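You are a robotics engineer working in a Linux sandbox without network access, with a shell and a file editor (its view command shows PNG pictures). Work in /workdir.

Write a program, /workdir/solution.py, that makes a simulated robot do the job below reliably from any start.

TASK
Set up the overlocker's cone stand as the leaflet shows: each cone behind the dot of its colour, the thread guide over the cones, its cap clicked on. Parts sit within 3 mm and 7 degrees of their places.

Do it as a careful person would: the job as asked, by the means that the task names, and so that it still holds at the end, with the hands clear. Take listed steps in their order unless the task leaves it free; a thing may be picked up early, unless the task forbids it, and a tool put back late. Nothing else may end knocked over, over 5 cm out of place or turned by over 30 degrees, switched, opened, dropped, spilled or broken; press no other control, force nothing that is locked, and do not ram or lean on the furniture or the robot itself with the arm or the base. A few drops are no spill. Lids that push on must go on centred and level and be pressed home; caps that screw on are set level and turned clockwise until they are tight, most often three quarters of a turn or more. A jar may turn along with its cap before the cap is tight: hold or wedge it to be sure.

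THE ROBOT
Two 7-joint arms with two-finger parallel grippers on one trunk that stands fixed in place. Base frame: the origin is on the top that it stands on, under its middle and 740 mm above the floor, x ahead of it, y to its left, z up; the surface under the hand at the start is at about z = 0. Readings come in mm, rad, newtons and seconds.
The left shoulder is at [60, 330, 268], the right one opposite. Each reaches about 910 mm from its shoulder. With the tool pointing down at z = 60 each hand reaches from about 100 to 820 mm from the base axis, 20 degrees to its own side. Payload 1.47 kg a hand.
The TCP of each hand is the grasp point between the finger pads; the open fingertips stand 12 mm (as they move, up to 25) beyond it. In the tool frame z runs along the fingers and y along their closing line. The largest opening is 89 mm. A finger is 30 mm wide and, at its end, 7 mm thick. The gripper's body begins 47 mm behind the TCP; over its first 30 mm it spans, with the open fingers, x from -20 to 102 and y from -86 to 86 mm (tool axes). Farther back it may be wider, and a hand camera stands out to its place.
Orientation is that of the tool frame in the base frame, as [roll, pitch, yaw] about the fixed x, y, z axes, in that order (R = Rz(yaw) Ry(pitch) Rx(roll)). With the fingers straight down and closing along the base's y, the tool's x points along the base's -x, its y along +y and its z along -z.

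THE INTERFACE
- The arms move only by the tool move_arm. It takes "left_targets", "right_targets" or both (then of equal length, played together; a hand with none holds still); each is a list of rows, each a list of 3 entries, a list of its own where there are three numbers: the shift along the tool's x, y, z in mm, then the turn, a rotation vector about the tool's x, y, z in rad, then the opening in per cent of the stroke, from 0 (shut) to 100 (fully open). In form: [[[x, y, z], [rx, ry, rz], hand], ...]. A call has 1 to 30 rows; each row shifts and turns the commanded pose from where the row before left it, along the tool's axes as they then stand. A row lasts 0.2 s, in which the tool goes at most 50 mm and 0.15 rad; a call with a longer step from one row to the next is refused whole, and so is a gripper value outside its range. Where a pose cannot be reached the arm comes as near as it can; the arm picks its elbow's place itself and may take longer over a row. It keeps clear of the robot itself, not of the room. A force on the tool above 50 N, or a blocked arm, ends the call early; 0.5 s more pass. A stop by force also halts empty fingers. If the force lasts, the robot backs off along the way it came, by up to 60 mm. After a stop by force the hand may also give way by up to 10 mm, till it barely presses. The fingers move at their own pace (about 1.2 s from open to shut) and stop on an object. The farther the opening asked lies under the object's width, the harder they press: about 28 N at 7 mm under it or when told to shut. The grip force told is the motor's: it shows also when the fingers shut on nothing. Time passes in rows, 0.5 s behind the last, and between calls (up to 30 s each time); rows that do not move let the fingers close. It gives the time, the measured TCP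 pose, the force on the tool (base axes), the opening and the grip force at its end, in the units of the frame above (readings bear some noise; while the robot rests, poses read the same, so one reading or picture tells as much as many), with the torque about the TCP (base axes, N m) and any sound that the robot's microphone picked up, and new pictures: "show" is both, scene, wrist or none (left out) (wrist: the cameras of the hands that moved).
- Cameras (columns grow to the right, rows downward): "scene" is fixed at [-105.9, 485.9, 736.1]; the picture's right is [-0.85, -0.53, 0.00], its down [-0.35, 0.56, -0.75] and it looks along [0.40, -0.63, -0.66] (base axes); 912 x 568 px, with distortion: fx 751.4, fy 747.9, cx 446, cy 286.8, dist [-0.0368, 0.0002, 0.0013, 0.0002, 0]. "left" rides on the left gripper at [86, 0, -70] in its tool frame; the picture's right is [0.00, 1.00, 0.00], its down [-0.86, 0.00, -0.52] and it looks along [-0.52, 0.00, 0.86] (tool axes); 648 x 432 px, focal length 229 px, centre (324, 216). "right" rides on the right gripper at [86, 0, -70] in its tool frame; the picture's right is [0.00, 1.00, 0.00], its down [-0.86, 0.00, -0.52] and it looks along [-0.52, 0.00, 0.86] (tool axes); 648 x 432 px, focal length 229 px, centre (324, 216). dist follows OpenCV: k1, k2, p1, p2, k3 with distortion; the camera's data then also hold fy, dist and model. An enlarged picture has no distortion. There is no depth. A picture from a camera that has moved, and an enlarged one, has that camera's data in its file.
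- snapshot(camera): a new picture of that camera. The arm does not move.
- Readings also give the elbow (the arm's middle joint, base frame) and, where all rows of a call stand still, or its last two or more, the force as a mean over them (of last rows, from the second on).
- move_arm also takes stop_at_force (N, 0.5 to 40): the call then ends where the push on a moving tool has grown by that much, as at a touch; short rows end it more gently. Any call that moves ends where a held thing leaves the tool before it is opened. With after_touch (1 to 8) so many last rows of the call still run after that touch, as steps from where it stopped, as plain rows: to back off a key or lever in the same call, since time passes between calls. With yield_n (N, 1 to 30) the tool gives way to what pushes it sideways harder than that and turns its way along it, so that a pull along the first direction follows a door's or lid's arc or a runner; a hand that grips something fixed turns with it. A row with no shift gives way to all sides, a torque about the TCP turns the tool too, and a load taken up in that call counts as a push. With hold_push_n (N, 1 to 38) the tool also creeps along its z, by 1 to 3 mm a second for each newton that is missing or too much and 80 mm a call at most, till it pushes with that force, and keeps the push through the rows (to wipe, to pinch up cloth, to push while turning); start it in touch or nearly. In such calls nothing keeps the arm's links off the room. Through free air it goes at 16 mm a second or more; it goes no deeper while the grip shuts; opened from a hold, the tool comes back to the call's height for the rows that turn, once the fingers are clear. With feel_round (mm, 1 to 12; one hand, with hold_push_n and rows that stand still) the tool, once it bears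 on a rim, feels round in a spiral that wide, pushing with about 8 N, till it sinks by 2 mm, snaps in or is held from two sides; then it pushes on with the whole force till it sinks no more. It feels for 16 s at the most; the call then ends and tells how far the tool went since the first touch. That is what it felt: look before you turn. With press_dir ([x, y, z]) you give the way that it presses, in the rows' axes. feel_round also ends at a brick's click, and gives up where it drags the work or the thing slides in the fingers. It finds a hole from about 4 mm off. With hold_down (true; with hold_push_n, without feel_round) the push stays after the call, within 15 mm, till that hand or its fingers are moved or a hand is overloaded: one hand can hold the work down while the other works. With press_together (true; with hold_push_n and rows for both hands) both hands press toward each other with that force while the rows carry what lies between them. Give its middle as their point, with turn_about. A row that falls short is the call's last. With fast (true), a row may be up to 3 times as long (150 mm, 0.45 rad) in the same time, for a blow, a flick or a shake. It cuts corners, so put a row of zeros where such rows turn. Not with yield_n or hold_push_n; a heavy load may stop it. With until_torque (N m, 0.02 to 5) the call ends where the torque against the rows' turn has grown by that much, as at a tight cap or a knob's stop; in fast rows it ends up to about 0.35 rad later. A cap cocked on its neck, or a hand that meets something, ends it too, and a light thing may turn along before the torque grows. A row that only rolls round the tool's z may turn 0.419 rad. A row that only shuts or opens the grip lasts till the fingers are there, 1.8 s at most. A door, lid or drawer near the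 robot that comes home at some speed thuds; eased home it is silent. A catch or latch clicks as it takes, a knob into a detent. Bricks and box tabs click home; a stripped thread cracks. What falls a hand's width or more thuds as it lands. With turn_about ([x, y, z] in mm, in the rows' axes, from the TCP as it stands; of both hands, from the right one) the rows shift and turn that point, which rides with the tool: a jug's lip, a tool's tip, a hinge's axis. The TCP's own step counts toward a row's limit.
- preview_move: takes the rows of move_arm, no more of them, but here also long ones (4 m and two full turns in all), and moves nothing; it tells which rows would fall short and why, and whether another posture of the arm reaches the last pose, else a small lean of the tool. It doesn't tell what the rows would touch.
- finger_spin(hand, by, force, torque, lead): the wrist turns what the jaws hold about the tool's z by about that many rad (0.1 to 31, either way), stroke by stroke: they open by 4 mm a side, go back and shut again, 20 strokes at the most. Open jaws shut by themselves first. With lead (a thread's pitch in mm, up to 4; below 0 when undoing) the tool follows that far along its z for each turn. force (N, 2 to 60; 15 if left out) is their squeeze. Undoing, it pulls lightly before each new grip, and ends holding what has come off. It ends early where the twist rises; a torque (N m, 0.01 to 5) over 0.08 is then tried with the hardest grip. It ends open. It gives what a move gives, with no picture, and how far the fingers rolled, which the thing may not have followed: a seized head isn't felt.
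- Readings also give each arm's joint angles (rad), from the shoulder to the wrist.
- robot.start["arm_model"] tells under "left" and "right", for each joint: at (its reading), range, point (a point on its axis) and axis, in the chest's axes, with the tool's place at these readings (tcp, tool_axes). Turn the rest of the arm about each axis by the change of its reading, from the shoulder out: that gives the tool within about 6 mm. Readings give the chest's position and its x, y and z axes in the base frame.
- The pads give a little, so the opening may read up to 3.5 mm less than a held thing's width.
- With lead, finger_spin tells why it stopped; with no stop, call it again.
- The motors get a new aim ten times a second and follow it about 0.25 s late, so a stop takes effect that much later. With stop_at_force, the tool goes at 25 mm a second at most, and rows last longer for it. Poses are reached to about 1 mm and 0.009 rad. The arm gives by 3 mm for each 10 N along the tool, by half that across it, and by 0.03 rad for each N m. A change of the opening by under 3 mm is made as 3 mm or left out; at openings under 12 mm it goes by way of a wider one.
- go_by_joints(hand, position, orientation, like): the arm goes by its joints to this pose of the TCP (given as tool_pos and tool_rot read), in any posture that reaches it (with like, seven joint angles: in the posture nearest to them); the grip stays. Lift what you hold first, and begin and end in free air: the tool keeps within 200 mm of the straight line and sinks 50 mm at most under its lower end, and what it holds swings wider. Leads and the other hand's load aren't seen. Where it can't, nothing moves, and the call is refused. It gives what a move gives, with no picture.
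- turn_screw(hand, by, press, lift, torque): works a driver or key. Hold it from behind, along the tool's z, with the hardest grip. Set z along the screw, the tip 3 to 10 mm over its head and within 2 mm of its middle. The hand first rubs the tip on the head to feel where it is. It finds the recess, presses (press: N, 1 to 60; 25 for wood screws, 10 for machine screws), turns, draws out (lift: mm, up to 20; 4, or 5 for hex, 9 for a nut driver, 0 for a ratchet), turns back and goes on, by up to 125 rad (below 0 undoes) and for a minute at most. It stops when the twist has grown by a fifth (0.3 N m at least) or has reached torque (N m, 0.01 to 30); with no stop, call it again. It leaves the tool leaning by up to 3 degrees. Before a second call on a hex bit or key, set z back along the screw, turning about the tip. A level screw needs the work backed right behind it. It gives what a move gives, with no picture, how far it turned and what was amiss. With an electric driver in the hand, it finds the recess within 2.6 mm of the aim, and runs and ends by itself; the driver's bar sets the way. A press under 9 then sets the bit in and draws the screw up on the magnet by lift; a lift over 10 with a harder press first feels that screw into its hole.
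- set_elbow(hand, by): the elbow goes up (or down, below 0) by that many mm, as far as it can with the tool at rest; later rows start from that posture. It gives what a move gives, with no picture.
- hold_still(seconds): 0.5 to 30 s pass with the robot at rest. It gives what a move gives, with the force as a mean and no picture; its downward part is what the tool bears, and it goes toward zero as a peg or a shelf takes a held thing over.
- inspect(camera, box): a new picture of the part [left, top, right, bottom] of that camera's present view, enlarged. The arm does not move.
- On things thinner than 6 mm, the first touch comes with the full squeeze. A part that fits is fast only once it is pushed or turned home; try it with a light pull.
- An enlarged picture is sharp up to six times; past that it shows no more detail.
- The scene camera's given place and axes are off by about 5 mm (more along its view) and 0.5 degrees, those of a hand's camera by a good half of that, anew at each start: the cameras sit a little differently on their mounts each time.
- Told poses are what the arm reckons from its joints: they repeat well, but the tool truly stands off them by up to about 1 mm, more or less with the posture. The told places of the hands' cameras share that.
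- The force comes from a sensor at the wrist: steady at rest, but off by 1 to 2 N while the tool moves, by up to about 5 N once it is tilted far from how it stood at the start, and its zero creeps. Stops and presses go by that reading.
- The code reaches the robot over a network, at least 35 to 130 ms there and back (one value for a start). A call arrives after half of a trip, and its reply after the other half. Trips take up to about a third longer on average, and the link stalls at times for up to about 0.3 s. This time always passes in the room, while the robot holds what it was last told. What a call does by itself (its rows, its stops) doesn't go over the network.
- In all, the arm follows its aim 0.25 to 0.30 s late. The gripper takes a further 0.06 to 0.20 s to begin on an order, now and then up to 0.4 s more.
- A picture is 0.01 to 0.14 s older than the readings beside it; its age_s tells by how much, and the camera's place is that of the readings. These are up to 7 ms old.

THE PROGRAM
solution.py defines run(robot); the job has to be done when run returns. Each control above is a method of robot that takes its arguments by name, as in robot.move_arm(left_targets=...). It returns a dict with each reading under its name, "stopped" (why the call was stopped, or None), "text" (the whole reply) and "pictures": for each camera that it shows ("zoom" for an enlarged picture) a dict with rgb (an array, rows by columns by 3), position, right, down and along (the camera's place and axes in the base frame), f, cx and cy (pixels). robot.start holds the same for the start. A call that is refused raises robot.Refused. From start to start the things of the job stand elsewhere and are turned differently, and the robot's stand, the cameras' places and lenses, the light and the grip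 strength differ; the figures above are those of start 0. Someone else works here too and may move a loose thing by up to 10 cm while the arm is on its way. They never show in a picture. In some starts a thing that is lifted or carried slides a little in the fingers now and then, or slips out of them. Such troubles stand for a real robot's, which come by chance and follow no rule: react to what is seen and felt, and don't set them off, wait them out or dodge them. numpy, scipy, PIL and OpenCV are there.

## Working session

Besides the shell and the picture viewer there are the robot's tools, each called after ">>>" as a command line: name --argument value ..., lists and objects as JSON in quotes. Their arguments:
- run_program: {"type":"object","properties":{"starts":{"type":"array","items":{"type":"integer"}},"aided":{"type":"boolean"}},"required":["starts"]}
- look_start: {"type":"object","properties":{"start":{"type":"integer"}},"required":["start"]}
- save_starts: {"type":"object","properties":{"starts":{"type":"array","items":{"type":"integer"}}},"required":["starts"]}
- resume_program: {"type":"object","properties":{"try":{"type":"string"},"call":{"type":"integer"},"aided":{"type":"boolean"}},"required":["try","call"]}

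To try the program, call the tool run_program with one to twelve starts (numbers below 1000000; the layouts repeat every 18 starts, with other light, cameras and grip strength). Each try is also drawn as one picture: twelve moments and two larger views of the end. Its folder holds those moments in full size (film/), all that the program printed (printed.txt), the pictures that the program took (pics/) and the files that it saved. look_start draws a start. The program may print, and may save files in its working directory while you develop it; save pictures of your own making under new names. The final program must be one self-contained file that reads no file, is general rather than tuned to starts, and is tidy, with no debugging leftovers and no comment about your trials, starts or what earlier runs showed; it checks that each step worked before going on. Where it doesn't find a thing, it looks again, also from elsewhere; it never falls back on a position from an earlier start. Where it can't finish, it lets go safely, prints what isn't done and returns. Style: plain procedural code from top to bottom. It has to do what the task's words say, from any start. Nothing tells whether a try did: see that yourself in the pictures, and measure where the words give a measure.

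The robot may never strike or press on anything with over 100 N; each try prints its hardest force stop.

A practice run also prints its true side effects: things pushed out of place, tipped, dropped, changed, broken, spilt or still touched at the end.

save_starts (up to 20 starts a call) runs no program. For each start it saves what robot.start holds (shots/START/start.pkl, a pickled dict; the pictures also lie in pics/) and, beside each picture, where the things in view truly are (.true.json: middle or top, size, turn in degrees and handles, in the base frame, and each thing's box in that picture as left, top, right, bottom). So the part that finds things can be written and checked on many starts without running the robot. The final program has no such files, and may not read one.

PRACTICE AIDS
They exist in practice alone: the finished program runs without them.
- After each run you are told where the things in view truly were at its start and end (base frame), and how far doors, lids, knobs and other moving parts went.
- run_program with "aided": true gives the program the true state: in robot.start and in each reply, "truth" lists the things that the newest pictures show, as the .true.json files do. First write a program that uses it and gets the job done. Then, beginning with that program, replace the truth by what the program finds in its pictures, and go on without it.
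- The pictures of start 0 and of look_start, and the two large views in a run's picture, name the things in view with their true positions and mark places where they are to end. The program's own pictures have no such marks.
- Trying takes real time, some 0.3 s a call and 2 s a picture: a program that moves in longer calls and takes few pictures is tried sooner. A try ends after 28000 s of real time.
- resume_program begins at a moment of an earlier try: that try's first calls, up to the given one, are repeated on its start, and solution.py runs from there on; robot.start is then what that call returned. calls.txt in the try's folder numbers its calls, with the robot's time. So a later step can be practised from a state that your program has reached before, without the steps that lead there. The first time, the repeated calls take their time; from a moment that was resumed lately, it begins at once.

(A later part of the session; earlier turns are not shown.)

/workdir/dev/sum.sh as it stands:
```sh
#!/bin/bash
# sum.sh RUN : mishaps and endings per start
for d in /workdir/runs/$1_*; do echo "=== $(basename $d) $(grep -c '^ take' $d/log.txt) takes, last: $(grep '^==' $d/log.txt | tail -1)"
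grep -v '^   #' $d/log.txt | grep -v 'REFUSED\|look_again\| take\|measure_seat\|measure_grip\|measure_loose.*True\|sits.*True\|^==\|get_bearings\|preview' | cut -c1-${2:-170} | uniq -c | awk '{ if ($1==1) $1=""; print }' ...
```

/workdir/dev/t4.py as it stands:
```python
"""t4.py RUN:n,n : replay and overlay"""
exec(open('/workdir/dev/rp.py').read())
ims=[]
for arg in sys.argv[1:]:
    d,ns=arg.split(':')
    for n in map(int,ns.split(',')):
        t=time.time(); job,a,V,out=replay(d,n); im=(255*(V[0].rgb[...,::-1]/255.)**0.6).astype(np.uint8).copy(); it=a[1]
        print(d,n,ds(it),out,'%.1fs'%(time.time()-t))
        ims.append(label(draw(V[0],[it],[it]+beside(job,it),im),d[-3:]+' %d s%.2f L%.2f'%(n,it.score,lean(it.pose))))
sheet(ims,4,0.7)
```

>>> run_program --starts '[108,109,111,113,115,117,120,125]'

```text
start 108: the program ran to its end; ended at 973 s after 702 calls; force stops 0; side effects: none; picture: runs/030_start108/film.png
truly, at the start (base frame, mm): spool pin middle [182.0, 173.0, 59.0], turned -90.0 degrees; felt cushion middle [29.0, -429.0, 5.0], turned -20.0 degrees; cone holder middle [282.0, -415.0, 28.0], turned -90.0 degrees; yellow overlock cone middle [372.0, 45.0, 65.0], turned -90.0 degrees; spool pin middle [182.0, 121.0, 59.0], turned -90.0 degrees; felt cushion middle [39.0, -582.0, 5.0], turned 136.0 degrees; cone holder middle [327.0, -611.0, 28.0], turned -95.0 degrees; green overlock cone middle [272.0, 145.0, 65.0], turned -90.0 degrees; spool pin middle [182.0, 69.0, 59.0], turned -90.0 degrees; felt cushion middle [235.0, -604.0, 14.0], turned -71.0 degrees; cone holder middle [353.0, -419.0, 28.0], turned -76.0 degrees; blue overlock cone middle [372.0, 145.0, 65.0], turned -90.0 degrees; spool pin middle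 [182.0, 17.0, 59.0], turned -90.0 degrees; felt cushion middle [282.0, -503.0, 14.0], turned -90.0 degrees; cone holder middle [350.0, -526.0, 28.0], turned -109.0 degrees; red overlock cone middle [272.0, 45.0, 65.0], turned -90.0 degrees
truly, at the end (base frame, mm): spool pin middle [207.0, -86.0, 63.0], turned -170.0 degrees; felt cushion middle [207.0, -314.0, 36.0], turned 80.0 degrees; yellow overlock cone middle [207.0, -85.0, 97.0], turned -80.0 degrees; spool pin middle [207.0, -162.0, 63.0], turned -108.0 degrees; felt cushion middle [207.0, -238.0, 36.0], turned -135.0 degrees; green overlock cone middle [207.0, -163.0, 97.0], turned -120.0 degrees; blue overlock cone middle [208.0, -238.0, 97.0], turned -130.0 degrees; felt cushion middle [206.0, -162.0, 36.0], turned -93.0 degrees; red overlock cone middle [208.0, -314.0, 97.0], turned -160.0 degrees; thick mast middle [256.0, -200.0, 100.0], turned -180.0 degrees; thin mast middle [252.0, -199.0, 212.0], turned -90.0 degrees; thread guide middle [227.0, -199.0, 250.0], turned -90.0 degrees; mast cap middle [250.0, -200.0, 268.0], turned -20.0 degrees

start 109: the program ran to its end; ended at 3335 s after 1705 calls; force stops 0; side effects: none; picture: runs/030_start109/film.png
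truly, at the start (base frame, mm): spool pin middle [182.0, 173.0, 59.0], turned -90.0 degrees; felt cushion middle [170.0, -639.0, 12.0], turned 140.0 degrees; cone holder middle [282.0, -415.0, 28.0], turned -90.0 degrees; yellow overlock cone middle [372.0, 45.0, 65.0], turned -90.0 degrees; spool pin middle [182.0, 121.0, 59.0], turned -90.0 degrees; felt cushion middle [190.0, -503.0, 14.0], turned -90.0 degrees; cone holder middle [276.0, -621.0, 28.0], turned -75.0 degrees; green overlock cone middle [272.0, 145.0, 65.0], turned -90.0 degrees; spool pin middle [182.0, 69.0, 59.0], turned -90.0 degrees; felt cushion middle [11.0, -532.0, 5.0], turned 82.0 degrees; cone holder middle [390.0, -382.0, 28.0], turned -23.0 degrees; blue overlock cone middle [383.0, 143.0, 65.0], turned -63.0 degrees; spool pin middle [182.0, 17.0, 59.0], turned -90.0 degrees; felt cushion middle [314.0, -515.0, 14.0], turned 109.0 degrees; cone holder middle [414.0, -514.0, 28.0], turned -49.0 degrees; red overlock cone middle [272.0, 45.0, 65.0], turned -90.0 degrees
truly, at the end (base frame, mm): spool pin middle [207.0, -85.0, 63.0], turned -170.0 degrees; felt cushion middle [208.0, -313.0, 36.0], turned 128.0 degrees; yellow overlock cone middle [207.0, -85.0, 97.0], turned -80.0 degrees; spool pin middle [207.0, -161.0, 63.0], turned -23.0 degrees; felt cushion middle [207.0, -238.0, 36.0], turned 31.0 degrees; green overlock cone middle [208.0, -162.0, 97.0], turned -120.0 degrees; felt cushion middle [207.0, -161.0, 36.0], turned 73.0 degrees; blue overlock cone middle [208.0, -237.0, 97.0], turned -133.0 degrees; felt cushion middle [207.0, -86.0, 36.0], turned 166.0 degrees; red overlock cone middle [208.0, -313.0, 97.0], turned -170.0 degrees; thick mast middle [256.0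, -199.0, 100.0], turned -180.0 degrees; thin mast middle [252.0, -196.0, 212.0], turned -90.0 degrees; thread guide middle [227.0, -194.0, 249.0], turned -90.0 degrees; mast cap middle [354.0, -557.0, 19.0], turned 84.0 degrees

start 111: the program ran to its end; ended at 1142 s after 788 calls; force stops 0; side effects: none; picture: runs/030_start111/film.png
truly, at the start (base frame, mm): spool pin middle [232.0, 173.0, 59.0], turned -90.0 degrees; felt cushion middle [253.0, -477.0, 14.0], turned -4.0 degrees; cone holder middle [326.0, -431.0, 28.0], turned -76.0 degrees; yellow overlock cone middle [422.0, 45.0, 65.0], turned -90.0 degrees; spool pin middle [232.0, 121.0, 59.0], turned -90.0 degrees; cone holder middle [332.0, -591.0, 28.0], turned -90.0 degrees; green overlock cone middle [322.0, 145.0, 65.0], turned -90.0 degrees; spool pin middle [232.0, 69.0, 59.0], turned -90.0 degrees; cone holder middle [404.0, -428.0, 28.0], turned 45.0 degrees; blue overlock cone middle [422.0, 145.0, 65.0], turned -90.0 degrees; spool pin middle [232.0, 17.0, 59.0], turned -90.0 degrees; felt cushion middle [332.0, -503.0, 14.0], turned -90.0 degrees; cone holder middle [400.0, -528.0, 28.0], turned -68.0 degrees; red overlock cone middle [322.0, 45.0, 65.0], turned -90.0 degrees; thick mast middle [407.0, -35.0, 92.0], turned -90.0 degrees; thin mast middle [357.0, -355.0, 66.0], turned -90.0 degrees
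truly, at the end (base frame, mm): spool pin middle [257.0, -162.0, 63.0], turned -91.0 degrees; felt cushion middle [257.0, -314.0, 36.0], turned 63.0 degrees; yellow overlock cone middle [258.0, -85.0, 97.0], turned -81.0 degrees; felt cushion middle [258.0, -239.0, 36.0], turned 111.0 degrees; green overlock cone middle [257.0, -163.0, 97.0], turned -131.0 degrees; felt cushion middle [257.0, -87.0, 36.0], turned -140.0 degrees; cone holder middle [258.0, -314.0, 60.0], turned 34.0 degrees; blue overlock cone middle [257.0, -240.0, 97.0], turned -132.0 degrees; felt cushion middle [257.0, -162.0, 36.0], turned -78.0 degrees; red overlock cone middle [257.0, -313.0, 97.0], turned 149.0 degrees; thick mast middle [306.0, -199.0, 100.0], turned 180.0 degrees; thin mast middle [302.0, -199.0, 212.0], turned -90.0 degrees; thread guide middle [277.0, -199.0, 250.0], turned -90.0 degrees; mast cap middle [300.0, -199.0, 268.0], turned -97.0 degrees

start 113: the program ran to its end; ended at 993 s after 722 calls; force stops 0; side effects: none; picture: runs/030_start113/film.png
truly, at the start (base frame, mm): spool pin middle [232.0, 173.0, 59.0], turned -90.0 degrees; felt cushion middle [115.0, -434.0, 5.0], turned 23.0 degrees; cone holder middle [312.0, -435.0, 28.0], turned 71.0 degrees; yellow overlock cone middle [408.0, 34.0, 65.0], turned -123.0 degrees; spool pin middle [232.0, 121.0, 59.0], turned -90.0 degrees; felt cushion middle [239.0, -612.0, 14.0], turned 158.0 degrees; cone holder middle [332.0, -591.0, 28.0], turned -90.0 degrees; green overlock cone middle [322.0, 145.0, 65.0], turned -90.0 degrees; spool pin middle [232.0, 69.0, 59.0], turned -90.0 degrees; felt cushion middle [37.0, -570.0, 5.0], turned 167.0 degrees; cone holder middle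 [424.0, -391.0, 28.0], turned 176.0 degrees; blue overlock cone middle [437.0, 136.0, 65.0], turned 14.0 degrees; spool pin middle [232.0, 17.0, 59.0], turned -90.0 degrees; felt cushion middle [350.0, -523.0, 14.0], turned -77.0 degrees; cone holder middle [415.0, -639.0, 26.0], turned 83.0 degrees; red overlock cone middle [322.0, 45.0, 65.0], turned -90.0 degrees
truly, at the end (base frame, mm): spool pin middle [257.0, -86.0, 63.0], turned -89.0 degrees; felt cushion middle [257.0, -314.0, 36.0], turned 176.0 degrees; cone holder middle [258.0, -161.0, 60.0], turned 111.0 degrees; yellow overlock cone middle [257.0, -86.0, 97.0], turned -124.0 degrees; spool pin middle [257.0, -162.0, 63.0], turned -100.0 degrees; felt cushion middle [257.0, -86.0, 36.0], turned -93.0 degrees; cone holder middle [257.0, -85.0, 60.0], turned 30.0 degrees; green overlock cone middle [257.0, -162.0, 97.0], turned -110.0 degrees; spool pin middle [257.0, -238.0, 63.0], turned 114.0 degrees; felt cushion middle [257.0, -238.0, 36.0], turned -16.0 degrees; cone holder middle [258.0, -238.0, 60.0], turned 126.0 degrees; blue overlock cone middle [257.0, -239.0, 97.0], turned 53.0 degrees; spool pin middle [257.0, -314.0, 63.0], turned -120.0 degrees; felt cushion middle [257.0, -162.0, 36.0], turned -34.0 degrees; cone holder middle [258.0, -314.0, 60.0], turned 52.0 degrees; red overlock cone middle [257.0, -315.0, 97.0], turned -150.0 degrees

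start 115: the program ran to its end; ended at 1424 s after 1021 calls; force stops 0; side effects: none; picture: runs/030_start115/film.png
truly, at the start (base frame, mm): spool pin middle [232.0, 173.0, 59.0], turned -90.0 degrees; felt cushion middle [178.0, -425.0, 11.0], turned -57.0 degrees; cone holder middle [332.0, -415.0, 28.0], turned -90.0 degrees; yellow overlock cone middle [422.0, 45.0, 65.0], turned -90.0 degrees; spool pin middle [232.0, 121.0, 59.0], turned -90.0 degrees; felt cushion middle [146.0, -518.0, 5.0], turned -70.0 degrees; cone holder middle [321.0, -572.0, 28.0], turned -46.0 degrees; green overlock cone middle [322.0, 145.0, 65.0], turned -90.0 degrees; spool pin middle [232.0, 69.0, 59.0], turned -90.0 degrees; felt cushion middle [176.0, -621.0, 11.0], turned 134.0 degrees; cone holder middle [424.0, -415.0, 28.0], turned -90.0 degrees; blue overlock cone middle [420.0, 125.0, 65.0], turned -94.0 degrees; spool pin middle [232.0, 17.0, 59.0], turned -90.0 degrees; felt cushion middle [325.0, -489.0, 14.0], turned -156.0 degrees; cone holder middle [466.0, -546.0, 28.0], turned 105.0 degrees; red overlock cone middle [322.0, 45.0, 65.0], turned -90.0 degrees
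truly, at the end (base frame, mm): spool pin middle [257.0, -86.0, 63.0], turned -139.0 degrees; yellow overlock cone middle [256.0, -86.0, 97.0], turned -80.0 degrees; green overlock cone middle [258.0, -164.0, 97.0], turned -120.0 degrees; blue overlock cone middle [258.0, -239.0, 97.0], turned -124.0 degrees; red overlock cone middle [258.0, -314.0, 97.0], turned 160.0 degrees; thick mast middle [306.0, -199.0, 100.0], turned -180.0 degrees; thin mast middle [302.0, -199.0, 212.0], turned -90.0 degrees; thread guide middle [277.0, -198.0, 250.0], turned -90.0 degrees; mast cap middle [300.0, -199.0, 268.0], turned 149.0 degrees

start 117: the program ran to its end; ended at 1395 s after 993 calls; force stops 0; side effects: none; picture: runs/030_start117/film.png
truly, at the start (base frame, mm): spool pin middle [232.0, 173.0, 59.0], turned -90.0 degrees; felt cushion middle [196.0, -405.0, 14.0], turned 7.0 degrees; cone holder middle [332.0, -415.0, 28.0], turned -90.0 degrees; yellow overlock cone middle [422.0, 45.0, 65.0], turned -90.0 degrees; spool pin middle [232.0, 121.0, 59.0], turned -90.0 degrees; cone holder middle [406.0, -510.0, 28.0], turned -102.0 degrees; green overlock cone middle [322.0, 145.0, 65.0], turned -90.0 degrees; spool pin middle [232.0, 69.0, 59.0], turned -90.0 degrees; cone holder middle [403.0, -375.0, 28.0], turned -5.0 degrees; blue overlock cone middle [422.0, 145.0, 65.0], turned -90.0 degrees; spool pin middle [232.0, 17.0, 59.0], turned -90.0 degrees; felt cushion middle [319.0, -634.0, 13.0], turned 118.0 degrees; cone holder middle [467.0, -592.0, 28.0], turned 10.0 degrees; red overlock cone middle [322.0, 45.0, 65.0], turned -90.0 degrees; thick mast middle [407.0, -35.0, 92.0], turned -90.0 degrees; thin mast middle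 [357.0, -355.0, 66.0], turned -90.0 degrees
truly, at the end (base frame, mm): felt cushion middle [256.0, -237.0, 36.0], turned -42.0 degrees; cone holder middle [257.0, -238.0, 60.0], turned -90.0 degrees; yellow overlock cone middle [257.0, -85.0, 97.0], turned -81.0 degrees; felt cushion middle [257.0, -162.0, 36.0], turned 106.0 degrees; cone holder middle [257.0, -85.0, 60.0], turned -72.0 degrees; green overlock cone middle [258.0, -163.0, 97.0], turned -130.0 degrees; felt cushion middle [258.0, -86.0, 36.0], turned -106.0 degrees; cone holder middle [257.0, -315.0, 60.0], turned -56.0 degrees; blue overlock cone middle [258.0, -240.0, 97.0], turned -130.0 degrees; spool pin middle [257.0, -314.0, 63.0], turned -120.0 degrees; felt cushion middle [256.0, -314.0, 36.0], turned -36.0 degrees; cone holder middle [257.0, -161.0, 60.0], turned 130.0 degrees; red overlock cone middle [257.0, -313.0, 97.0], turned 160.0 degrees; thick mast middle [306.0, -200.0, 100.0], turned 180.0 degrees; thin mast middle [302.0, -199.0, 212.0], turned -90.0 degrees; thread guide middle [277.0, -199.0, 250.0], turned -90.0 degrees

start 120: the program ran to its end; ended at 2085 s after 1464 calls; force stops 0; side effects: none; picture: runs/030_start120/film.png
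truly, at the start (base frame, mm): spool pin middle [232.0, 173.0, 59.0], turned -90.0 degrees; felt cushion middle [36.0, -429.0, 5.0], turned 136.0 degrees; cone holder middle [319.0, -410.0, 28.0], turned -180.0 degrees; yellow overlock cone middle [439.0, 58.0, 65.0], turned 164.0 degrees; spool pin middle [232.0, 121.0, 59.0], turned -90.0 degrees; felt cushion middle [266.0, -497.0, 14.0], turned 109.0 degrees; cone holder middle [330.0, -629.0, 28.0], turned 42.0 degrees; green overlock cone middle [322.0, 145.0, 65.0], turned -90.0 degrees; spool pin middle [232.0, 69.0, 59.0], turned -90.0 degrees; cone holder middle [441.0, -426.0, 28.0], turned 39.0 degrees; blue overlock cone middle [422.0, 145.0, 65.0], turned -90.0 degrees; spool pin middle [232.0, 17.0, 59.0], turned -90.0 degrees; felt cushion middle [350.0, -544.0, 14.0], turned 103.0 degrees; cone holder middle [424.0, -503.0, 28.0], turned -90.0 degrees; red overlock cone middle [341.0, 41.0, 65.0], turned 164.0 degrees; thick mast middle [407.0, -35.0, 92.0], turned -90.0 degrees
truly, at the end (base frame, mm): spool pin middle [258.0, -86.0, 63.0], turned -134.0 degrees; felt cushion middle [258.0, -314.0, 36.0], turned -118.0 degrees; cone holder middle [258.0, -239.0, 60.0], turned -170.0 degrees; yellow overlock cone middle [257.0, -86.0, 97.0], turned 173.0 degrees; spool pin middle [257.0, -162.0, 63.0], turned -101.0 degrees; felt cushion middle [257.0, -238.0, 36.0], turned -118.0 degrees; green overlock cone middle [258.0, -163.0, 97.0], turned -130.0 degrees; spool pin middle [258.0, -238.0, 63.0], turned -67.0 degrees; felt cushion middle [258.0, -86.0, 36.0], turned 70.0 degrees; cone holder middle [258.0, -314.0, 60.0], turned 28.0 degrees; blue overlock cone middle [258.0, -238.0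, 97.0], turned -130.0 degrees; spool pin middle [257.0, -314.0, 63.0], turned -110.0 degrees; felt cushion middle [257.0, -162.0, 36.0], turned 32.0 degrees; cone holder middle [257.0, -163.0, 60.0], turned -50.0 degrees; red overlock cone middle [258.0, -315.0, 97.0], turned 94.0 degrees; thick mast middle [306.0, -200.0, 100.0], turned -180.0 degrees

start 125: the program ran to its end; ended at 938 s after 677 calls; force stops 0; side effects: none; picture: runs/030_start125/film.png
truly, at the start (base frame, mm): spool pin middle [232.0, 173.0, 59.0], turned -90.0 degrees; felt cushion middle [184.0, -417.0, 12.0], turned 154.0 degrees; cone holder middle [332.0, -415.0, 28.0], turned -90.0 degrees; yellow overlock cone middle [422.0, 45.0, 65.0], turned -90.0 degrees; spool pin middle [232.0, 121.0, 59.0], turned -90.0 degrees; cone holder middle [332.0, -591.0, 28.0], turned -90.0 degrees; green overlock cone middle [322.0, 162.0, 65.0], turned 32.0 degrees; spool pin middle [232.0, 69.0, 59.0], turned -90.0 degrees; felt cushion middle [247.0, -549.0, 14.0], turned 142.0 degrees; cone holder middle [395.0, -437.0, 28.0], turned -179.0 degrees; blue overlock cone middle [422.0, 145.0, 65.0], turned -90.0 degrees; spool pin middle [232.0, 17.0, 59.0], turned -90.0 degrees; felt cushion middle [332.0, -503.0, 14.0], turned -90.0 degrees; cone holder middle [482.0, -511.0, 26.0], turned 57.0 degrees; red overlock cone middle [331.0, 64.0, 65.0], turned 26.0 degrees; thick mast middle [407.0, -35.0, 92.0], turned -90.0 degrees
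truly, at the end (base frame, mm): spool pin middle [257.0, -86.0, 63.0], turned -180.0 degrees; felt cushion middle [258.0, -314.0, 36.0], turned 103.0 degrees; cone holder middle [257.0, -239.0, 60.0], turned -90.0 degrees; yellow overlock cone middle [257.0, -85.0, 97.0], turned -90.0 degrees; spool pin middle [257.0, -162.0, 63.0], turned -97.0 degrees; felt cushion middle [257.0, -86.0, 36.0], turned 138.0 degrees; cone holder middle [258.0, -86.0, 60.0], turned 0.0 degrees; green overlock cone middle [257.0, -161.0, 97.0], turned -8.0 degrees; spool pin middle [257.0, -238.0, 63.0], turned -112.0 degrees; felt cushion middle [258.0, -162.0, 36.0], turned -80.0 degrees; cone holder middle [258.0, -162.0, 60.0], turned -29.0 degrees; blue overlock cone middle [258.0, -237.0, 97.0], turned -120.0 degrees; spool pin middle [257.0, -314.0, 63.0], turned -110.0 degrees; felt cushion middle [257.0, -238.0, 36.0], turned -119.0 degrees; red overlock cone middle [257.0, -315.0, 97.0], turned -25.0 degrees; thick mast middle [306.0, -199.0, 100.0], turned -180.0 degrees
```

```bash
cd /workdir && dev/sum.sh 030 190 22
```

```text
=== 030_start108 22 takes, last: == cap 0 real 1470 cpu 106
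 The cone stand is set up.
=== 030_start109 39 takes, last: == cap 0 real 1759 cpu 195
 v020 measure_loose [4s] pin(162,-140,42) L1.73 s0.37 d [-23. 0.7 113.5] r [298.1 9.2 82.1] False
 pin 3: it is not where it was seen
 v021 look_around [15s]
 v029 survey [9s] +felt(11,-531,5) s0.52 +pin(183,173,58) s0.47
 felt 3: it slipped out of the fingers
 v044 look_around [1s] +felt(206,-161,36) s0.66
     35 cap 1: it does not go into its seat
 Not done: cap 1
=== 030_start111 29 takes, last: == cap 0 real 1452 cpu 128
 v009 survey [1s] +pin(234,120,59) s0.51 +pin(234,172,59) s0.51 +pin(235,15,59) s0.37
 v127 measure_loose [1s] cap(411,-649,12) L1.56 s0.39 d [-0. -2.4 -1.6] r [-4.2 -0.3 0. ] False
 cap 1: it is not where it was seen
 v128 look_around [17s] +cap(411,-651,13) L1.73 s0.45
 v132 measure_loose [5s] cap(410,-649,12) L1.56 s0.40 d [ 0. -0.8 2.2] r [-1.7 0.1 0. ] False
 cap 1: it is not where it was seen
 v133 look_around [18s] +cap(410,-649,12) L1.62 s0.46
 The cone stand is set up.
=== 030_start113 24 takes, last: == cap 0 real 1439 cpu 109
 felt 2: the fingers did not close on it as they should
 v036 look_around [7s] -felt(36,-571,5) s0.65 +felt(94,-512,5) s0.57
 felt 2: the fingers met something on the way down
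 felt 2: the right arm fell short
 v039 look_around [0s]
 The cone stand is set up.
=== 030_start115 41 takes, last: == cap 0 real 1686 cpu 202
 pin 2: the fingers did not close on it as they should
 v009 look_around [0s]
 v011 measure_loose [4s] pin(203,-127,32) L1.16 s0.31 d [ 16.2 6.8 -19.9] r [ 1.1 0.2 -0.5] False
 pin 2: it is not where it was seen
 v012 look_around [0s]
 pin 2: the fingers did not close on it as they should
 v017 look_around [1s]
 v019 measure_loose [4s] pin(219,-101,36) L1.59 s0.34 d [-0.2 3.7 30.9] r [156.8 -3.3 -2.2] False
 pin 2: it is not where it was seen
 v020 look_around [8s]
 pin 4: the fingers did not close on it as they should
 v033 look_around [0s]
 pin 4: the fingers did not close on it as they should
 v036 look_around [7s] +pin(209,-96,45) L1.85 s0.70
 pin 4: the fingers did not close on it as they should
 v039 look_around [1s]
 v041 measure_loose [3s] pin(211,-107,36) L1.54 s0.41 d [18.2 1.6 -7.2] r [ 1.4 -21.1 0.2] False
 pin 4: it is not where it was seen
 v042 look_around [8s] +pin(298,-289,13) L1.58 s0.54
 pin 4: the fingers did not close on it as they should
 v045 look_around [1s]
 v047 measure_loose [0s] pin(239,12,59) s0.25 d [-3.7 0.3 -0. ] r [-0. 0.1 0. ] False
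=== 030_start117 39 takes, last: == cap 0 real 2055 cpu 298
 pin 2: the fingers did not close on it as they should
 v009 look_around [9s] +pin(383,-282,34) L1.57 s0.43 +pin(208,-291,37) L1.51 s0.36 +pin(379,-206,34) L1.52 s0.36
 v011 measure_loose [4s] pin(382,-279,37) L1.48 s0.42 d [1.4 3.4 3.5] r [ 5.7 -8.5 -0. ] False
 pin 2: it is not where it was seen
 v012 look_around [5s]
 v014 measure_loose [2s] pin(209,-203,40) L1.68 s0.37 d [-16.8 95.3 35.5] r [69.4 30.6 11.6] False
 pin 2: it is not where it was seen
 v015 look_around [7s] +pin(-17,-294,6) L1.61 s0.40
 v017 measure_loose [3s] pin(207,-107,44) L1.34 s0.41 d [ 2.9 2.1 -9.3] r [ 1.8 -24.4 4.1] False
 pin 2: it is not where it was seen
 v018 look_around [10s] +pin(298,-293,15) L1.62 s0.47 +pin(259,-338,36) L1.70 s0.37
 v020 measure_loose [2s] pin(296,-93,61) L1.81 s0.29 d [-18. -6. 3.3] r [ 2.4 17.1 -3.4] False
 pin 2: it is not where it was seen
 v021 look_around [1s]
 pin 2: the fingers did not close on it as they should
 v024 look_around [1s]
 v026 measure_loose [3s] pin(250,-52,38) L1.50 s0.39 d [11.4 3.2 -9.5] r [ 4.2 -19.4 -4.5] False
 pin 2: it is not where it was seen
 v027 look_around [1s]
 v037 measure_loose [1s] pin(502,-382,33) L2.02 s0.41 d [-15.7 -5.8 -3.1] r [-1.9 18.2 -4.6] False
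 pin 2: it is not where it was seen
 v038 look_around [0s]
=== 030_start120 49 takes, last: == cap 0 real 3023 cpu 508
 v008 measure_loose [5s] pin(212,-108,38) L1.52 s0.39 d [0.2 1. 8.5] r [-0.2 -4.8 -2.2] False
 pin 2: it is not where it was seen
 v009 look_around [11s] +pin(256,-344,34) L1.58 s0.36
 pin 2: the fingers did not close on it as they should
 v012 look_around [5s]
 pin 2: the fingers did not close on it as they should
 v015 look_around [5s]
 v017 measure_loose [3s] pin(211,-99,35) L1.57 s0.41 d [-0.2 1.6 -1.3] r [-0.6 0.2 -0. ] False
 pin 2: it is not where it was seen
 v018 look_around [19s]
 v022 measure_loose [4s] pin(212,-97,35) L1.57 s0.39 d [-2. -5. 1.1] r [-0.5 1.1 0. ] False
 pin 2: it is not where it was seen
 v023 look_around [9s] +pin(216,-130,42) L1.71 s0.32
 v025 measure_loose [2s] pin(213,-142,44) L1.75 s0.37 d [ -3. 1.1 -12.5] r [-4.6 4.2 -6. ] False
 pin 2: it is not where it was seen
 v026 look_around [18s] +felt(-39,47,20) L0.69 s0.33
 v028 measure_loose [0s] pin(384,-194,37) L1.62 s0.31 d [ 0.4 3.2 -10.7] r [4.6 0.1 0.2] False
 pin 2: it is not where it was seen
 v029 look_around [8s] +pin(690,63,11) L1.43 s0.45
 v030 survey [2s] +pin(234,68,59) s0.42 +pin(234,120,59) s0.41 +pin(234,171,59) s0.41
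 v039 measure_loose [0s] pin(257,-81,54) L1.57 s0.00 d [0. 0. 0.] r [-0. -0. -0.] False
 pin 3: it is not where it was seen
=== 030_start125 23 takes, last: == cap 0 real 1403 cpu 86
 The cone stand is set up.
```

```bash
cd /workdir && for s in 109 111 115 117 120 108; do echo "== $s"; grep 'get_bearings' runs/030_start$s/log.txt | cut -c1-1100; done; grep -v '^   #' runs/030_start115/log.txt | sed -n 2,22p | cut -c1-200
```

```text
== 109
  v001 get_bearings [74s] +cone/r(273,45,60) s0.56 +cone/b(382,143,60) s0.56 +cone/g(271,145,60) s0.53 +cone/y(373,46,60) s0.57 +holder(277,-619,28) s0.67 +holder(282,-414,28) s0.64 +holder(413,-512,28) s0.64 +holder(391,-382,28) s0.60 +guide(336,-199,27) s0.54 +felt(171,-638,12) L0.26 s0.63 +felt(315,-513,14) s0.60 +felt(191,-501,14) s0.59 +thick mast(358,-35,76) s0.55 +thin mast(307,-354,52) s0.42 +pin(181,68,59) s0.48 +pin(181,16,59) s0.44 +pin(182,122,57) s0.43 +pin(181,171,58) s0.38 +cap(388,-655,12) L1.57 s0.55 BUILT mat(282,-199,4) s0.23 plate(200,-199,20) s0.40 rack(182,95,19) s0.49 tall block(358,-35,23) s0.53 low block(306,-353,21) s0.49 rests(386,-199,16) s0.00 ('red', 'blue', 'green', 'yellow') {'left': array([-1.3, -0.2,  4.7]), 'right': array([ 3.8, -0.7, -5.1])}
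== 111
  v001 get_bearings [85s] +cone/r(323,44,60) s0.49 +cone/b(423,144,60) s0.63 +cone/g(325,140,60) s0.42 +cone/y(423,43,60) s0.47 +holder(329,-592,28) s0.56 +holder(326,-433,28) s0.53 +holder(397,-532,30) L0.09 s0.52 +holder(404,-430,29) s0.46 +guide(388,-204,25) s0.61 +felt(254,-477,14) s0.69 +felt(108,-624,5) s0.59 +felt(126,-497,5) s0.58 +felt(330,-506,14) s0.51 +thick mast(407,-38,76) s0.57 +thin mast(357,-357,52) s0.41 +pin(234,65,59) s0.44 +pin(234,116,59) s0.40 +pin(235,169,59) s0.37 +pin(233,16,59) s0.36 +cap(408,-649,15) L0.53 s0.43 BUILT mat(333,-205,4) s0.28 plate(251,-202,20) s0.47 rack(233,94,19) s0.39 tall block(408,-39,23) s0.42 low block(357,-358,21) s0.50 rests(438,-201,14) s0.00 ('red', 'blue', 'green', 'yellow') {'left': array([2.4, 4.3, 4.6]), 'right': array([ 0.8, -1.8, -6.3])}
== 115
  v001 get_bearings [79s] +cone/r(322,43,60) s0.66 +cone/b(419,122,60) s0.56 +cone/g(322,143,60) s0.49 +cone/y(421,43,60) s0.51 +holder(331,-415,28) s0.69 +holder(320,-571,28) s0.66 +holder(464,-546,28) s0.63 +holder(422,-415,28) s0.54 +guide(386,-201,25) s0.64 +felt(176,-621,10) L0.21 s0.66 +felt(146,-516,5) s0.64 +felt(178,-424,11) L0.25 s0.63 +felt(325,-489,14) s0.61 +thick mast(406,-38,75) s0.55 +thin mast(355,-354,52) s0.45 +pin(232,117,58) s0.53 +pin(232,67,58) s0.52 +pin(232,15,59) s0.45 +pin(233,170,59) s0.44 +cap(426,-647,10) s0.43 BUILT mat(332,-205,4) s0.43 plate(250,-201,19) s0.60 rack(232,93,20) s0.55 tall block(406,-37,23) s0.56 low block(356,-355,21) s0.63 rests(436,-201,14) s0.00 ('red', 'blue', 'green', 'yellow') {'left': array([ 0.7, -3.9, -0.4]), 'right': array([0. , 0.6, 2.2])}
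== 117
  v001 get_bearings [91s] +cone/r(321,46,60) s0.50 +cone/b(420,145,60) s0.65 +cone/g(321,145,60) s0.43 +cone/y(421,46,60) s0.54 +holder(330,-414,28) s0.72 +holder(401,-374,28) s0.66 +holder(404,-509,28) s0.63 +holder(466,-591,28) s0.46 +guide(386,-199,26) s0.65 +felt(123,-501,5) s0.61 +felt(85,-594,5) s0.54 +felt(195,-403,14) s0.51 +felt(319,-632,13) L0.34 s0.41 +thick mast(405,-34,76) s0.57 +thin mast(356,-352,52) s0.43 +pin(233,172,59) s0.43 +pin(231,18,58) s0.41 +pin(231,70,59) s0.41 +pin(230,122,58) s0.41 +cap(404,-578,19) s0.39 BUILT mat(330,-199,4) s0.34 plate(250,-199,20) s0.54 rack(230,96,19) s0.43 tall block(406,-34,23) s0.50 low block(355,-353,21) s0.63 rests(436,-199,15) s0.00 ('red', 'blue', 'green', 'yellow') {'left': array([-2. ,  0.1,  2.3]), 'right': array([ 1.2, -1.6, -1.6])}
== 120
  v001 get_bearings [81s] +cone/r(341,38,60) s0.57 +cone/b(422,144,60) s0.49 +cone/g(322,142,60) s0.44 +cone/y(440,56,60) s0.36 +holder(318,-410,28) s0.64 +holder(423,-504,28) s0.52 +holder(330,-629,28) s0.51 +holder(440,-426,28) s0.48 +guide(386,-200,26) s0.55 +felt(266,-496,14) s0.60 +felt(350,-544,14) s0.58 +felt(139,-588,5) s0.48 +thick mast(407,-37,77) s0.38 +thin mast(356,-354,52) s0.42 +pin(233,170,58) s0.47 +pin(233,15,58) s0.44 +pin(233,66,59) s0.41 +pin(234,115,59) s0.37 +cap(423,-591,19) s0.50 BUILT mat(333,-204,4) s0.36 plate(250,-201,20) s0.52 rack(233,93,19) s0.54 tall block(406,-37,24) s0.51 low block(356,-355,21) s0.54 rests(436,-201,15) s0.00 ('red', 'blue', 'green', 'yellow') {'left': array([0.2, 3. , 4.8]), 'right': array([ 2.7, -0.4, -0.9])}
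== 108
  v001 get_bearings [81s] +cone/r(272,45,60) s0.68 +cone/b(371,145,60) s0.65 +cone/g(272,145,60) s0.60 +cone/y(372,45,60) s0.56 +holder(350,-525,28) s0.73 +holder(328,-610,28) s0.68 +holder(283,-415,28) s0.64 +holder(354,-420,28) s0.44 +guide(337,-199,26) s0.66 +felt(236,-604,14) s0.61 +felt(283,-503,14) s0.61 +thick mast(356,-34,77) s0.56 +thin mast(307,-355,52) s0.42 +pin(182,67,59) s0.59 +pin(182,16,59) s0.57 +pin(182,121,58) s0.52 +pin(182,172,59) s0.47 +cap(375,-590,19) s0.61 BUILT mat(282,-200,4) s0.25 plate(201,-200,20) s0.34 rack(182,95,19) s0.60 tall block(356,-35,24) s0.57 low block(307,-354,21) s0.55 rests(387,-199,15) s0.00 ('red', 'blue', 'green', 'yellow') {'left': array([-1. , -0.9, -6.4]), 'right': array([ 1.8, -1.7, -0.4])}
== pin 0 real 313 cpu 80
 take pin(232,15,59) s0.45 right cost 19 flip True put toollean 0.00 pitch -0.00
  v002 look_again [5s] +pin(212,-98,39) L1.48 s0.62 +pin(241,-52,39) L1.43 s0.48
  v003 measure_loose [0s] pin(232,16,59) s0.73 d [-0.1 -1.3 -0. ] r [-0.2 -0.1 -0.1] True
#69 REFUSED go_by_joints it found no way there; nothing moved [ 256.7 -315.2  308.2]
  v004 measure_grip [0s] d [ 0.4  0.3 -0.4] r [-0.   0.5 -0. ] s0.72
  v005 measure_seat [0s] d [ 1.2  0.9 -0.1] r [ 0.  -0.  -0.1] s['0.80']
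  v006 sits [0s] pin(258,-313,62) s0.69 d [ 0.2  0.9 -0. ] r [ 0.4 -0.7  0. ] True
== pin 1 real 447 cpu 86
 take pin(212,-98,39) L1.48 s0.62 right cost 46 flip True put toollean 0.43 pitch -1.05
  v007 look_again [0s] 
  v008 measure_loose [5s] pin(212,-115,54) L1.15 s0.50 d [ -0.   -0.3 -12.6] r [ -2.8 -32.5  13. ] True
pin 2: the fingers did not close on it as they should
  v009 look_around [0s] 
 take pin(212,-115,54) L1.15 s0.50 right cost 20 flip False put toollean 0.60 pitch 0.55
  v010 look_again [0s] 
  v011 measure_loose [4s] pin(203,-127,32) L1.16 s0.31 d [ 16.2   6.8 -19.9] r [ 1.1  0.2 -0.5] False
pin 2: it is not where it was seen
  v012 look_around [0s] 
 take pin(241,-52,39) L1.43 s0.48 right cost 53 flip False put toollean 0.63 pitch -0.80
  v013 look_again [0s] 
```

```bash
cd /workdir && awk '/^== cap/{p=1} p' runs/030_start109/log.txt | cut -c1-230 | head -75
```

```text
== cap 0 real 1759 cpu 195
 take cap(388,-655,12) L1.57 s0.55 right cost 77 flip False stop [ 350.2 -557.2    8.9] L0.0 toollean 0.52 pitch 1.05
   #756 1174s r J [ 388.7 -637.5  349.4] F [0.8 0.4 1.2] w 44.1 0.0  [-0.5 -0.3 -0.   2.1 -0.5  1.1 -1.9]  
  v131 look_again [0s] 
   #759 1177s r m [ 388.8 -637.7   94.2] F [0.7 0.4 1. ] w 41.2 0.0    
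  v132 measure_loose [1s] cap(387,-657,12) L1.57 s0.63 d [ 0.   1.3 -2.8] r [ 3.4 -0.   0. ] True
   #761 1179s r m [ 388.7 -627.7   53.3] F [0.7 0.2 1.1] w 41.2 0.1    
   #762 1181s r m [ 388.6 -640.9   28.9] F [0.7 0.3 1.8] w 41.2 0.1 [4]   
   #763 1183s r m [ 388.5 -640.2   29.6] F [-0.1  0.7  5. ] w 23.9 26.1    
   #765 1187s r m [ 388.4 -640.3   56.7] F [0.9 0.1 0.9] w 23.9 25.3 [12]   
   #767 1189s r m [ 388.1 -640.2  356.1] F [0.9 0.3 0.7] w 23.9 26.0    
   #768 1191s r J [ 340.5 -573.5  357.2] F [-0.1 -1.1 -0.7] w 23.9 26.1  [-1.2  0.  -0.1  1.9  0.8  2.  -2.3]  
   #769 1193s r m [ 341.1 -573.5   86.1] F [ 0.  -1.2 -0.6] w 23.9 25.8    
  v133 measure_grip [0s] d [ 0.8 -0.1 -0.4] r [-0.2  4.8 -0.4] s0.65
   #771 1194s r m [ 340.9 -573.5   71.9] F [ 0.  -1.7 -0.9] w 23.9 26.0    
   #772 1198s r m [ 340.9 -573.3   37.1] F [ 0.  -1.7 -0.2] w 23.9 26.2 [3]  stopped in row 13 (right hand): touch; the 
   #773 1199s r m [ 340.9 -573.3   37.1] F [ 0.  -1.6 -0.4] w 42.0 0.0    
   #775 1202s r m [ 340.6 -573.6  348.5] F [ 0.  -1.4 -0.7] w 42.0 0.0    
 take cap(350,-557,19) s0.45 right cost 3 flip False put toollean 0.00 pitch -0.00
   #776 1204s r J [ 350.3 -557.7  348.5] F [ 0.2 -0.2  0.2] w 42.0 0.1  [-0.6 -0.4 -0.   2.1 -0.   1.4 -2.2]  
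  v134 look_again [0s] 
   #779 1206s r m [ 350.5 -557.3  253.4] F [ 0.1 -0.1  0.3] w 42.0 0.2    
  v135 measure_loose [2s] cap(350,-557,19) s0.57 d [-0.1 -0.3  0.6] r [-1.5  4.6  1. ] True
   #781 1210s r m [ 350.  -557.8  103.4] F [ 0.4 -0.4  0.1] w 42.0 0.1    
  v136 measure_loose [1s] cap(350,-558,19) s0.60 d [0.2 0.7 0. ] r [0.1 0.2 0. ] True
   #783 1212s r m [ 349.7 -561.    66.4] F [0.6 0.  0.2] w 42.0 0.0    
   #784 1214s r m [ 350.8 -559.1   39.4] F [ 0.3 -0.2 -0.3] w 42.0 0.1 [6]   
   #785 1216s r m [ 350.7 -559.5   39.3] F [ 0.3 -0.3  0.1] w 23.9 25.8    
   #787 1220s r m [ 350.4 -559.8   68.1] F [ 0.3 -0.1  0.1] w 23.9 25.6 [12]   
   #789 1222s r m [ 350.3 -558.5  355.2] F [ 0.4 -0.1 -0.2] w 23.9 26.0    
   #790 1224s r J [ 249.1 -199.9  354. ] F [0.4 0.  0.1] w 23.6 26.4  [ 0.6 -0.9 -0.   2.4 -0.   1.6 -2. ]  
   #791 1225s r m [ 248.2 -200.1  334. ] F [ 0.1 -0.1 -0.1] w 23.6 26.3    
  v137 measure_grip [0s] d [ 2.7 -0.5 -0.5] r [ 0.1 -2.7 -0. ] s0.73
  v138 measure_seat [0s] d [-0.3  0.6 -0. ] r [ 0.6 -0.2  0. ] s['0.66']
   #794 1227s r m [ 245.8 -198.5  306.6] F [0.3 0.  0.1] w 23.6 26.0    
   #795 1229s r m [ 246.  -199.1  298.2] F [ 0.3 -0.1  1.8] w 23.6 26.0 [5]  stopped in row 9 (right hand): touch; the  
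   #796 1247s r m [ 247.8 -198.6  297.3] F [0.1 0.  7.3] w 23.6 25.8 [9, 4]   {'the right tool went since the first touch': [1.2, 0.1, -0.5]}
   #797 1248s r m [ 247.7 -199.9  318.6] F [ 0.2  0.2 -0.6] w 23.6 26.3    
   #798 1248s r m [ 244.5 -198.8  334.1] F [ 0.2  0.  -0.1] w 23.6 26.1    
  v139 measure_grip [0s] d [ 0.6 -0.1 -0.2] r [-0.  -0.7  0. ] s0.70
  v140 measure_seat [0s] d [-0.1 -1.  -0. ] r [ 0.9 -0.6 -0. ] s['0.68']
   #801 1250s r m [ 244.2 -200.   306.5] F [0.2 0.2 0. ] w 23.6 25.8    
   #802 1252s r m [ 245.  -199.3  298.2] F [0.3 0.1 1.1] w 23.6 26.4 [5]  stopped in row 10 (right hand): touch; the 
   #803 1270s r m [ 245.8 -199.8  297.2] F [ 0.2 -0.3  7.2] w 23.6 26.2 [9, 4]   {'the right tool went since the first touch': [0.1, -0.2, -0.7]}
   #804 1271s r m [ 245.7 -201.1  318.2] F [0.2 0.1 0. ] w 23.6 26.0    
cap 1: it does not go into its seat
   #806 1272s r m [ 246.3 -200.5  355.2] F [ 0.5  0.2 -0.1] w 23.6 26.0    
   #807 1273s r J [ 246.4 -198.6  354.6] F [ 0.2 -0.1  0. ] w 23.6 25.7  [ 0.7 -0.9  0.   2.4 -0.   1.6 -1.3]  
   #808 1274s r m [ 245.3 -198.5  333.9] F [ 0.2  0.3 -0.2] w 23.6 26.2    
  v141 measure_grip [0s] d [-0.4 -0.   0.2] r [ 0.  -0.2  0. ] s0.71
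  v142 measure_seat [0s] d [ 0.4 -0.3 -0. ] r [ 1.  -0.6 -0.2] s['0.78']
   #811 1276s r m [ 246.6 -199.1  306.2] F [0.4 0.  0. ] w 23.6 25.7    
   #812 1278s r m [ 247.2 -198.5  298.5] F [0.3 0.  1.6] w 23.6 26.5 [5]  stopped in row 9 (right hand): touch; the  
   #813 1295s r m [ 248.2 -199.9  297.5] F [0.  0.2 7.6] w 23.6 25.9 [9, 4]   {'the right tool went since the first touch': [1.4, -0.4, -0.5]}
   #814 1296s r m [ 247.8 -200.2  319. ] F [ 0.4  0.2 -0.1] w 23.6 25.6    
   #815 1297s r m [ 245.5 -200.2  334.3] F [0.1 0.4 0.3] w 23.6 25.8    
  v143 measure_grip [0s] d [-0.1  0.1  0. ] r [-0.1  0.2 -0. ] s0.71
  v144 measure_seat [0s] d [-0.2 -1.9 -0. ] r [ 0.4 -0.2 -0.3] s['0.78']
   #818 1299s r m [ 246.4 -201.6  306.1] F [0.2 0.  0. ] w 23.6 25.6    
   #819 1301s r m [ 247.  -201.6  298.5] F [ 0.5 -0.1  1.1] w 23.6 25.6 [5]  stopped in row 9 (right hand): touch; the  
   #820 1318s r m [ 248.4 -201.7  297.6] F [0.  0.2 7.7] w 23.6 25.8 [9, 4]   {'the right tool went since the first touch': [1.0, -0.4, -0.5]}
   #821 1319s r m [ 247.6 -202.6  318.5] F [ 0.4 -0.2  0. ] w 23.6 25.9    
cap 1: it does not go into its seat
   #823 1320s r m [ 247.4 -202.6  354.3] F [ 0.3 -0.1  0.1] w 23.6 26.1    
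   #824 1324s r J [ 250.2 -205.   355. ] F [ 0.4 -0.1  0.2] w 23.6 25.7  [ 0.5 -0.9  0.   2.4  0.   1.6  1.2]  
   #825 1325s r m [ 249.  -206.1  334.3] F [0.4 0.2 0.1] w 23.6 25.9    
  v145 measure_grip [0s] d [-0.3  0.2 -0. ] r [-0.1  0.9 -0. ] s0.65
  v146 measure_seat [0s] d [-0.  -1.9 -0. ] r [-0.1 -1.2  0.1] s['0.61']
   #828 1326s r m [ 249.3 -207.7  306.2] F [0.4 0.  0. ] w 23.6 26.0    
   #829 1329s r m [ 250.4 -206.7  298.7] F [0.5 0.3 1.7] w 23.6 25.8 [5]  stopped in row 10 (right hand): touch; the 
   #830 1346s r m [ 250.4 -205.2  297.7] F [0.4 0.  7.4] w 23.6 26.0 [9, 4]   {'the right tool went since the first touch': [0.4, 1.3, -0.3]}
   #831 1347s r m [ 249.9 -206.   318.3] F [0.2 0.  0. ] w 23.6 25.9    
   #832 1348s r m [ 247.1 -208.2  335.3] F [ 0.2 -0.2  0.1] w 23.6 25.9    
  v147 measure_grip [0s] d [-0.   0.1  0.2] r [-0.   0.2 -0. ] s0.67
  v148 measure_seat [0s] d [ 2.  -0.4 -0. ] r [ 1.8 -0.4 -0.1] s['0.39']
```

```bash
cd /workdir && export OMP_NUM_THREADS=1 OPENBLAS_NUM_THREADS=1 && grep "measure_loose.*cap\|take cap" runs/030_*/log.txt | sed 's/.log.txt: */ /; s/runs.//' | cut -c1-135 | awk '{c[$1]++; if (c[$1]<=11) print}'; python3 dev/t4.py 030_start109:132,135,136 030_start111:127,132 030_start115:8,11 030_start120:8
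```

```text
030_start108 take cap(375,-590,19) s0.61 right cost 4 flip False put toollean 0.00 pitch -0.00
030_start108 v124 measure_loose [1s] cap(375,-591,19) s0.63 d [-0.4 -1.   0. ] r [0.1 0.2 0. ] True
030_start108 v125 measure_loose [1s] cap(375,-590,19) s0.62 d [0.  0.6 0. ] r [-0.5 -0.1 -0. ] True
030_start109 take cap(388,-655,12) L1.57 s0.55 right cost 77 flip False stop [ 350.2 -557.2    8.9] L0.0 toollean 0.52 pitch 1.05
030_start109 v132 measure_loose [1s] cap(387,-657,12) L1.57 s0.63 d [ 0.   1.3 -2.8] r [ 3.4 -0.   0. ] True
030_start109 take cap(350,-557,19) s0.45 right cost 3 flip False put toollean 0.00 pitch -0.00
030_start109 v135 measure_loose [2s] cap(350,-557,19) s0.57 d [-0.1 -0.3  0.6] r [-1.5  4.6  1. ] True
030_start109 v136 measure_loose [1s] cap(350,-558,19) s0.60 d [0.2 0.7 0. ] r [0.1 0.2 0. ] True
030_start109 take cap(350,-558,19) s0.45 right cost 4 flip False put toollean 0.05 pitch -0.00
030_start109 v151 measure_loose [2s] cap(351,-557,19) s0.58 d [ 0.2 -0.5  0. ] r [-2.  10.2  1.2] True
030_start109 v152 measure_loose [1s] cap(351,-557,20) s0.59 d [-0.5 -0.1  0. ] r [-0.   0.4  0. ] True
030_start109 take cap(351,-557,20) s0.45 right cost 5 flip False put toollean 0.06 pitch -0.00
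030_start109 v167 measure_loose [1s] cap(352,-557,20) s0.59 d [-1.9 -0.2  0.1] r [-3.5 10.  -0.3] True
030_start109 v168 measure_loose [1s] cap(352,-558,20) L0.06 s0.63 d [0.1 0.8 0. ] r [-0.1  0.2 -0. ] True
030_start111 take cap(408,-649,15) L0.53 s0.43 right cost 13 flip False put toollean 0.53 pitch -0.00
030_start111 v125 measure_loose [2s] cap(413,-651,12) L1.57 s0.60 d [ 5.   9.  12.2] r [160.3 157.  -90.6] True
030_start111 take cap(413,-651,12) L1.57 s0.60 right cost 81 flip False stop [ 398.7 -563.3    8.9] L0.0 toollean 0.52 pitch 1.05
030_start111 v127 measure_loose [1s] cap(411,-649,12) L1.56 s0.39 d [-0.  -2.4 -1.6] r [-4.2 -0.3  0. ] False
030_start111 take cap(411,-651,13) L1.73 s0.45 right cost 146 flip False stop [ 358.3 -472.5   20.7] L1.6 toollean 0.37 pitch 2.10
030_start111 v130 measure_loose [2s] cap(411,-647,12) L1.56 s0.59 d [-0.8 -1.  23.3] r [-303.8  -49.1  -21.7] True
030_start111 take cap(411,-647,12) L1.56 s0.59 right cost 121 flip False stop [ 398.7 -563.3    8.9] L0.0 toollean 0.51 pitch 1.05
030_start111 v132 measure_loose [5s] cap(410,-649,12) L1.56 s0.40 d [ 0.  -0.8  2.2] r [-1.7  0.1  0. ] False
030_start111 take cap(410,-649,12) L1.62 s0.46 right cost 98 flip False stop [ 365.2 -498.     8.9] L0.0 toollean 1.07 pitch -0.55
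030_start111 v135 measure_loose [2s] cap(414,-649,12) L1.56 s0.60 d [-0.1 -3.3 20. ] r [311.1   1.6   5.9] True
030_start111 take cap(414,-649,12) L1.56 s0.60 right cost 141 flip False stop [ 372.4 -458.4   20.7] L1.6 toollean 0.01 pitch 1.57
030_start113 take cap(416,-569,19) s0.47 right cost 3 flip False put toollean 0.00 pitch -0.00
030_start113 v124 measure_loose [1s] cap(417,-569,19) s0.70 d [ 0.5 -0.1  0. ] r [-0.1 -0.   0. ] True
030_start113 v125 measure_loose [1s] cap(417,-570,19) s0.67 d [ 0.3 -0.1  0.1] r [ 0.7  0.4 -0. ] True
030_start115 take cap(426,-647,10) s0.43 right cost 77 flip False stop [ 398.1 -531.     8.8] L0.0 toollean 0.30 pitch 0.30
030_start115 v151 measure_loose [2s] cap(428,-648,12) L1.56 s0.60 d [ 1.6  9.4 11.8] r [ 117.4  122.1 -118.2] True
030_start115 take cap(428,-648,12) L1.56 s0.60 right cost 84 flip False stop [ 398.  -563.6    8.8] L0.0 toollean 0.51 pitch 1.05
030_start115 v153 measure_loose [5s] cap(428,-649,12) L1.56 s0.40 d [ 0.  -0.4  1.2] r [ 1.4 -0.1 -0. ] False
030_start115 take cap(428,-647,12) L1.58 s0.42 right cost 102 flip False stop [ 398.1 -531.     8.8] L0.0 toollean 1.03 pitch -0.55
030_start115 v156 measure_loose [1s] cap(427,-649,12) L1.56 s0.62 d [-0.   0.6 18.3] r [-312.1   -0.     0.8] True
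030_start115 take cap(427,-649,12) L1.56 s0.62 right cost 124 flip False stop [ 398.  -563.6    8.8] L0.0 toollean 0.51 pitch 1.05
030_start115 v158 measure_loose [2s] cap(428,-645,12) L0.14 s0.47 d [10.1 -0.3  5.1] r [-115.1 -105.5  120.5] True
030_start115 take cap(428,-645,12) L0.14 s0.47 right cost 4 flip False put toollean 0.14 pitch -0.00
030_start115 v160 measure_loose [2s] cap(428,-648,12) L1.57 s0.51 d [0.5 7.3 9.4] r [ 117.5  105.6 -121.1] True
030_start115 take cap(428,-648,12) L1.57 s0.51 right cost 141 flip False stop [ 405.2 -523.9   20.7] L1.6 toollean 0.00 pitch 1.57
030_start117 take cap(404,-578,19) s0.39 right cost 16 flip False put toollean 0.00 pitch -0.00
030_start117 v164 measure_loose [1s] cap(405,-578,19) s0.67 d [ 0.7 -0.1  0. ] r [ 0.1  0.  -0. ] True
030_start117 v165 measure_loose [1s] cap(405,-579,19) s0.66 d [-0.2 -0.5  0.1] r [ 0.6  0.4 -0. ] True
030_start120 take cap(423,-591,19) s0.50 right cost 3 flip False put toollean 0.00 pitch -0.00
030_start120 v214 measure_loose [1s] cap(425,-592,19) s0.67 d [ 1.1 -0.6  0. ] r [ 0.5  0.  -0. ] True
030_start120 v215 measure_loose [1s] cap(424,-593,19) s0.67 d [-0.4 -0.7  0.1] r [ 0.6  0.5 -0. ] True
030_start125 take cap(409,-583,19) s0.58 right cost 4 flip False put toollean 0.00 pitch -0.00
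030_start125 v121 measure_loose [1s] cap(410,-582,19) s0.63 d [0.6 0.6 0. ] r [ 0.1  0.2 -0. ] True
030_start125 v122 measure_loose [1s] cap(410,-582,19) s0.60 d [-0.   0.1 -0. ] r [-0.4 -0.1 -0. ] True
030_start109 132 cap(387,-657,12) L1.57 s0.63 True 0.9s
030_start109 135 cap(350,-557,19) s0.57 True 1.9s
030_start109 136 cap(350,-558,19) s0.60 True 1.1s
030_start111 127 cap(411,-649,12) L1.56 s0.39 False 1.2s
030_start111 132 cap(410,-649,12) L1.56 s0.40 False 5.0s
030_start115 8 pin(212,-115,54) L1.15 s0.50 True 6.3s
030_start115 11 pin(203,-127,32) L1.16 s0.31 False 5.8s
030_start120 8 pin(212,-108,38) L1.52 s0.39 False 5.5s
```

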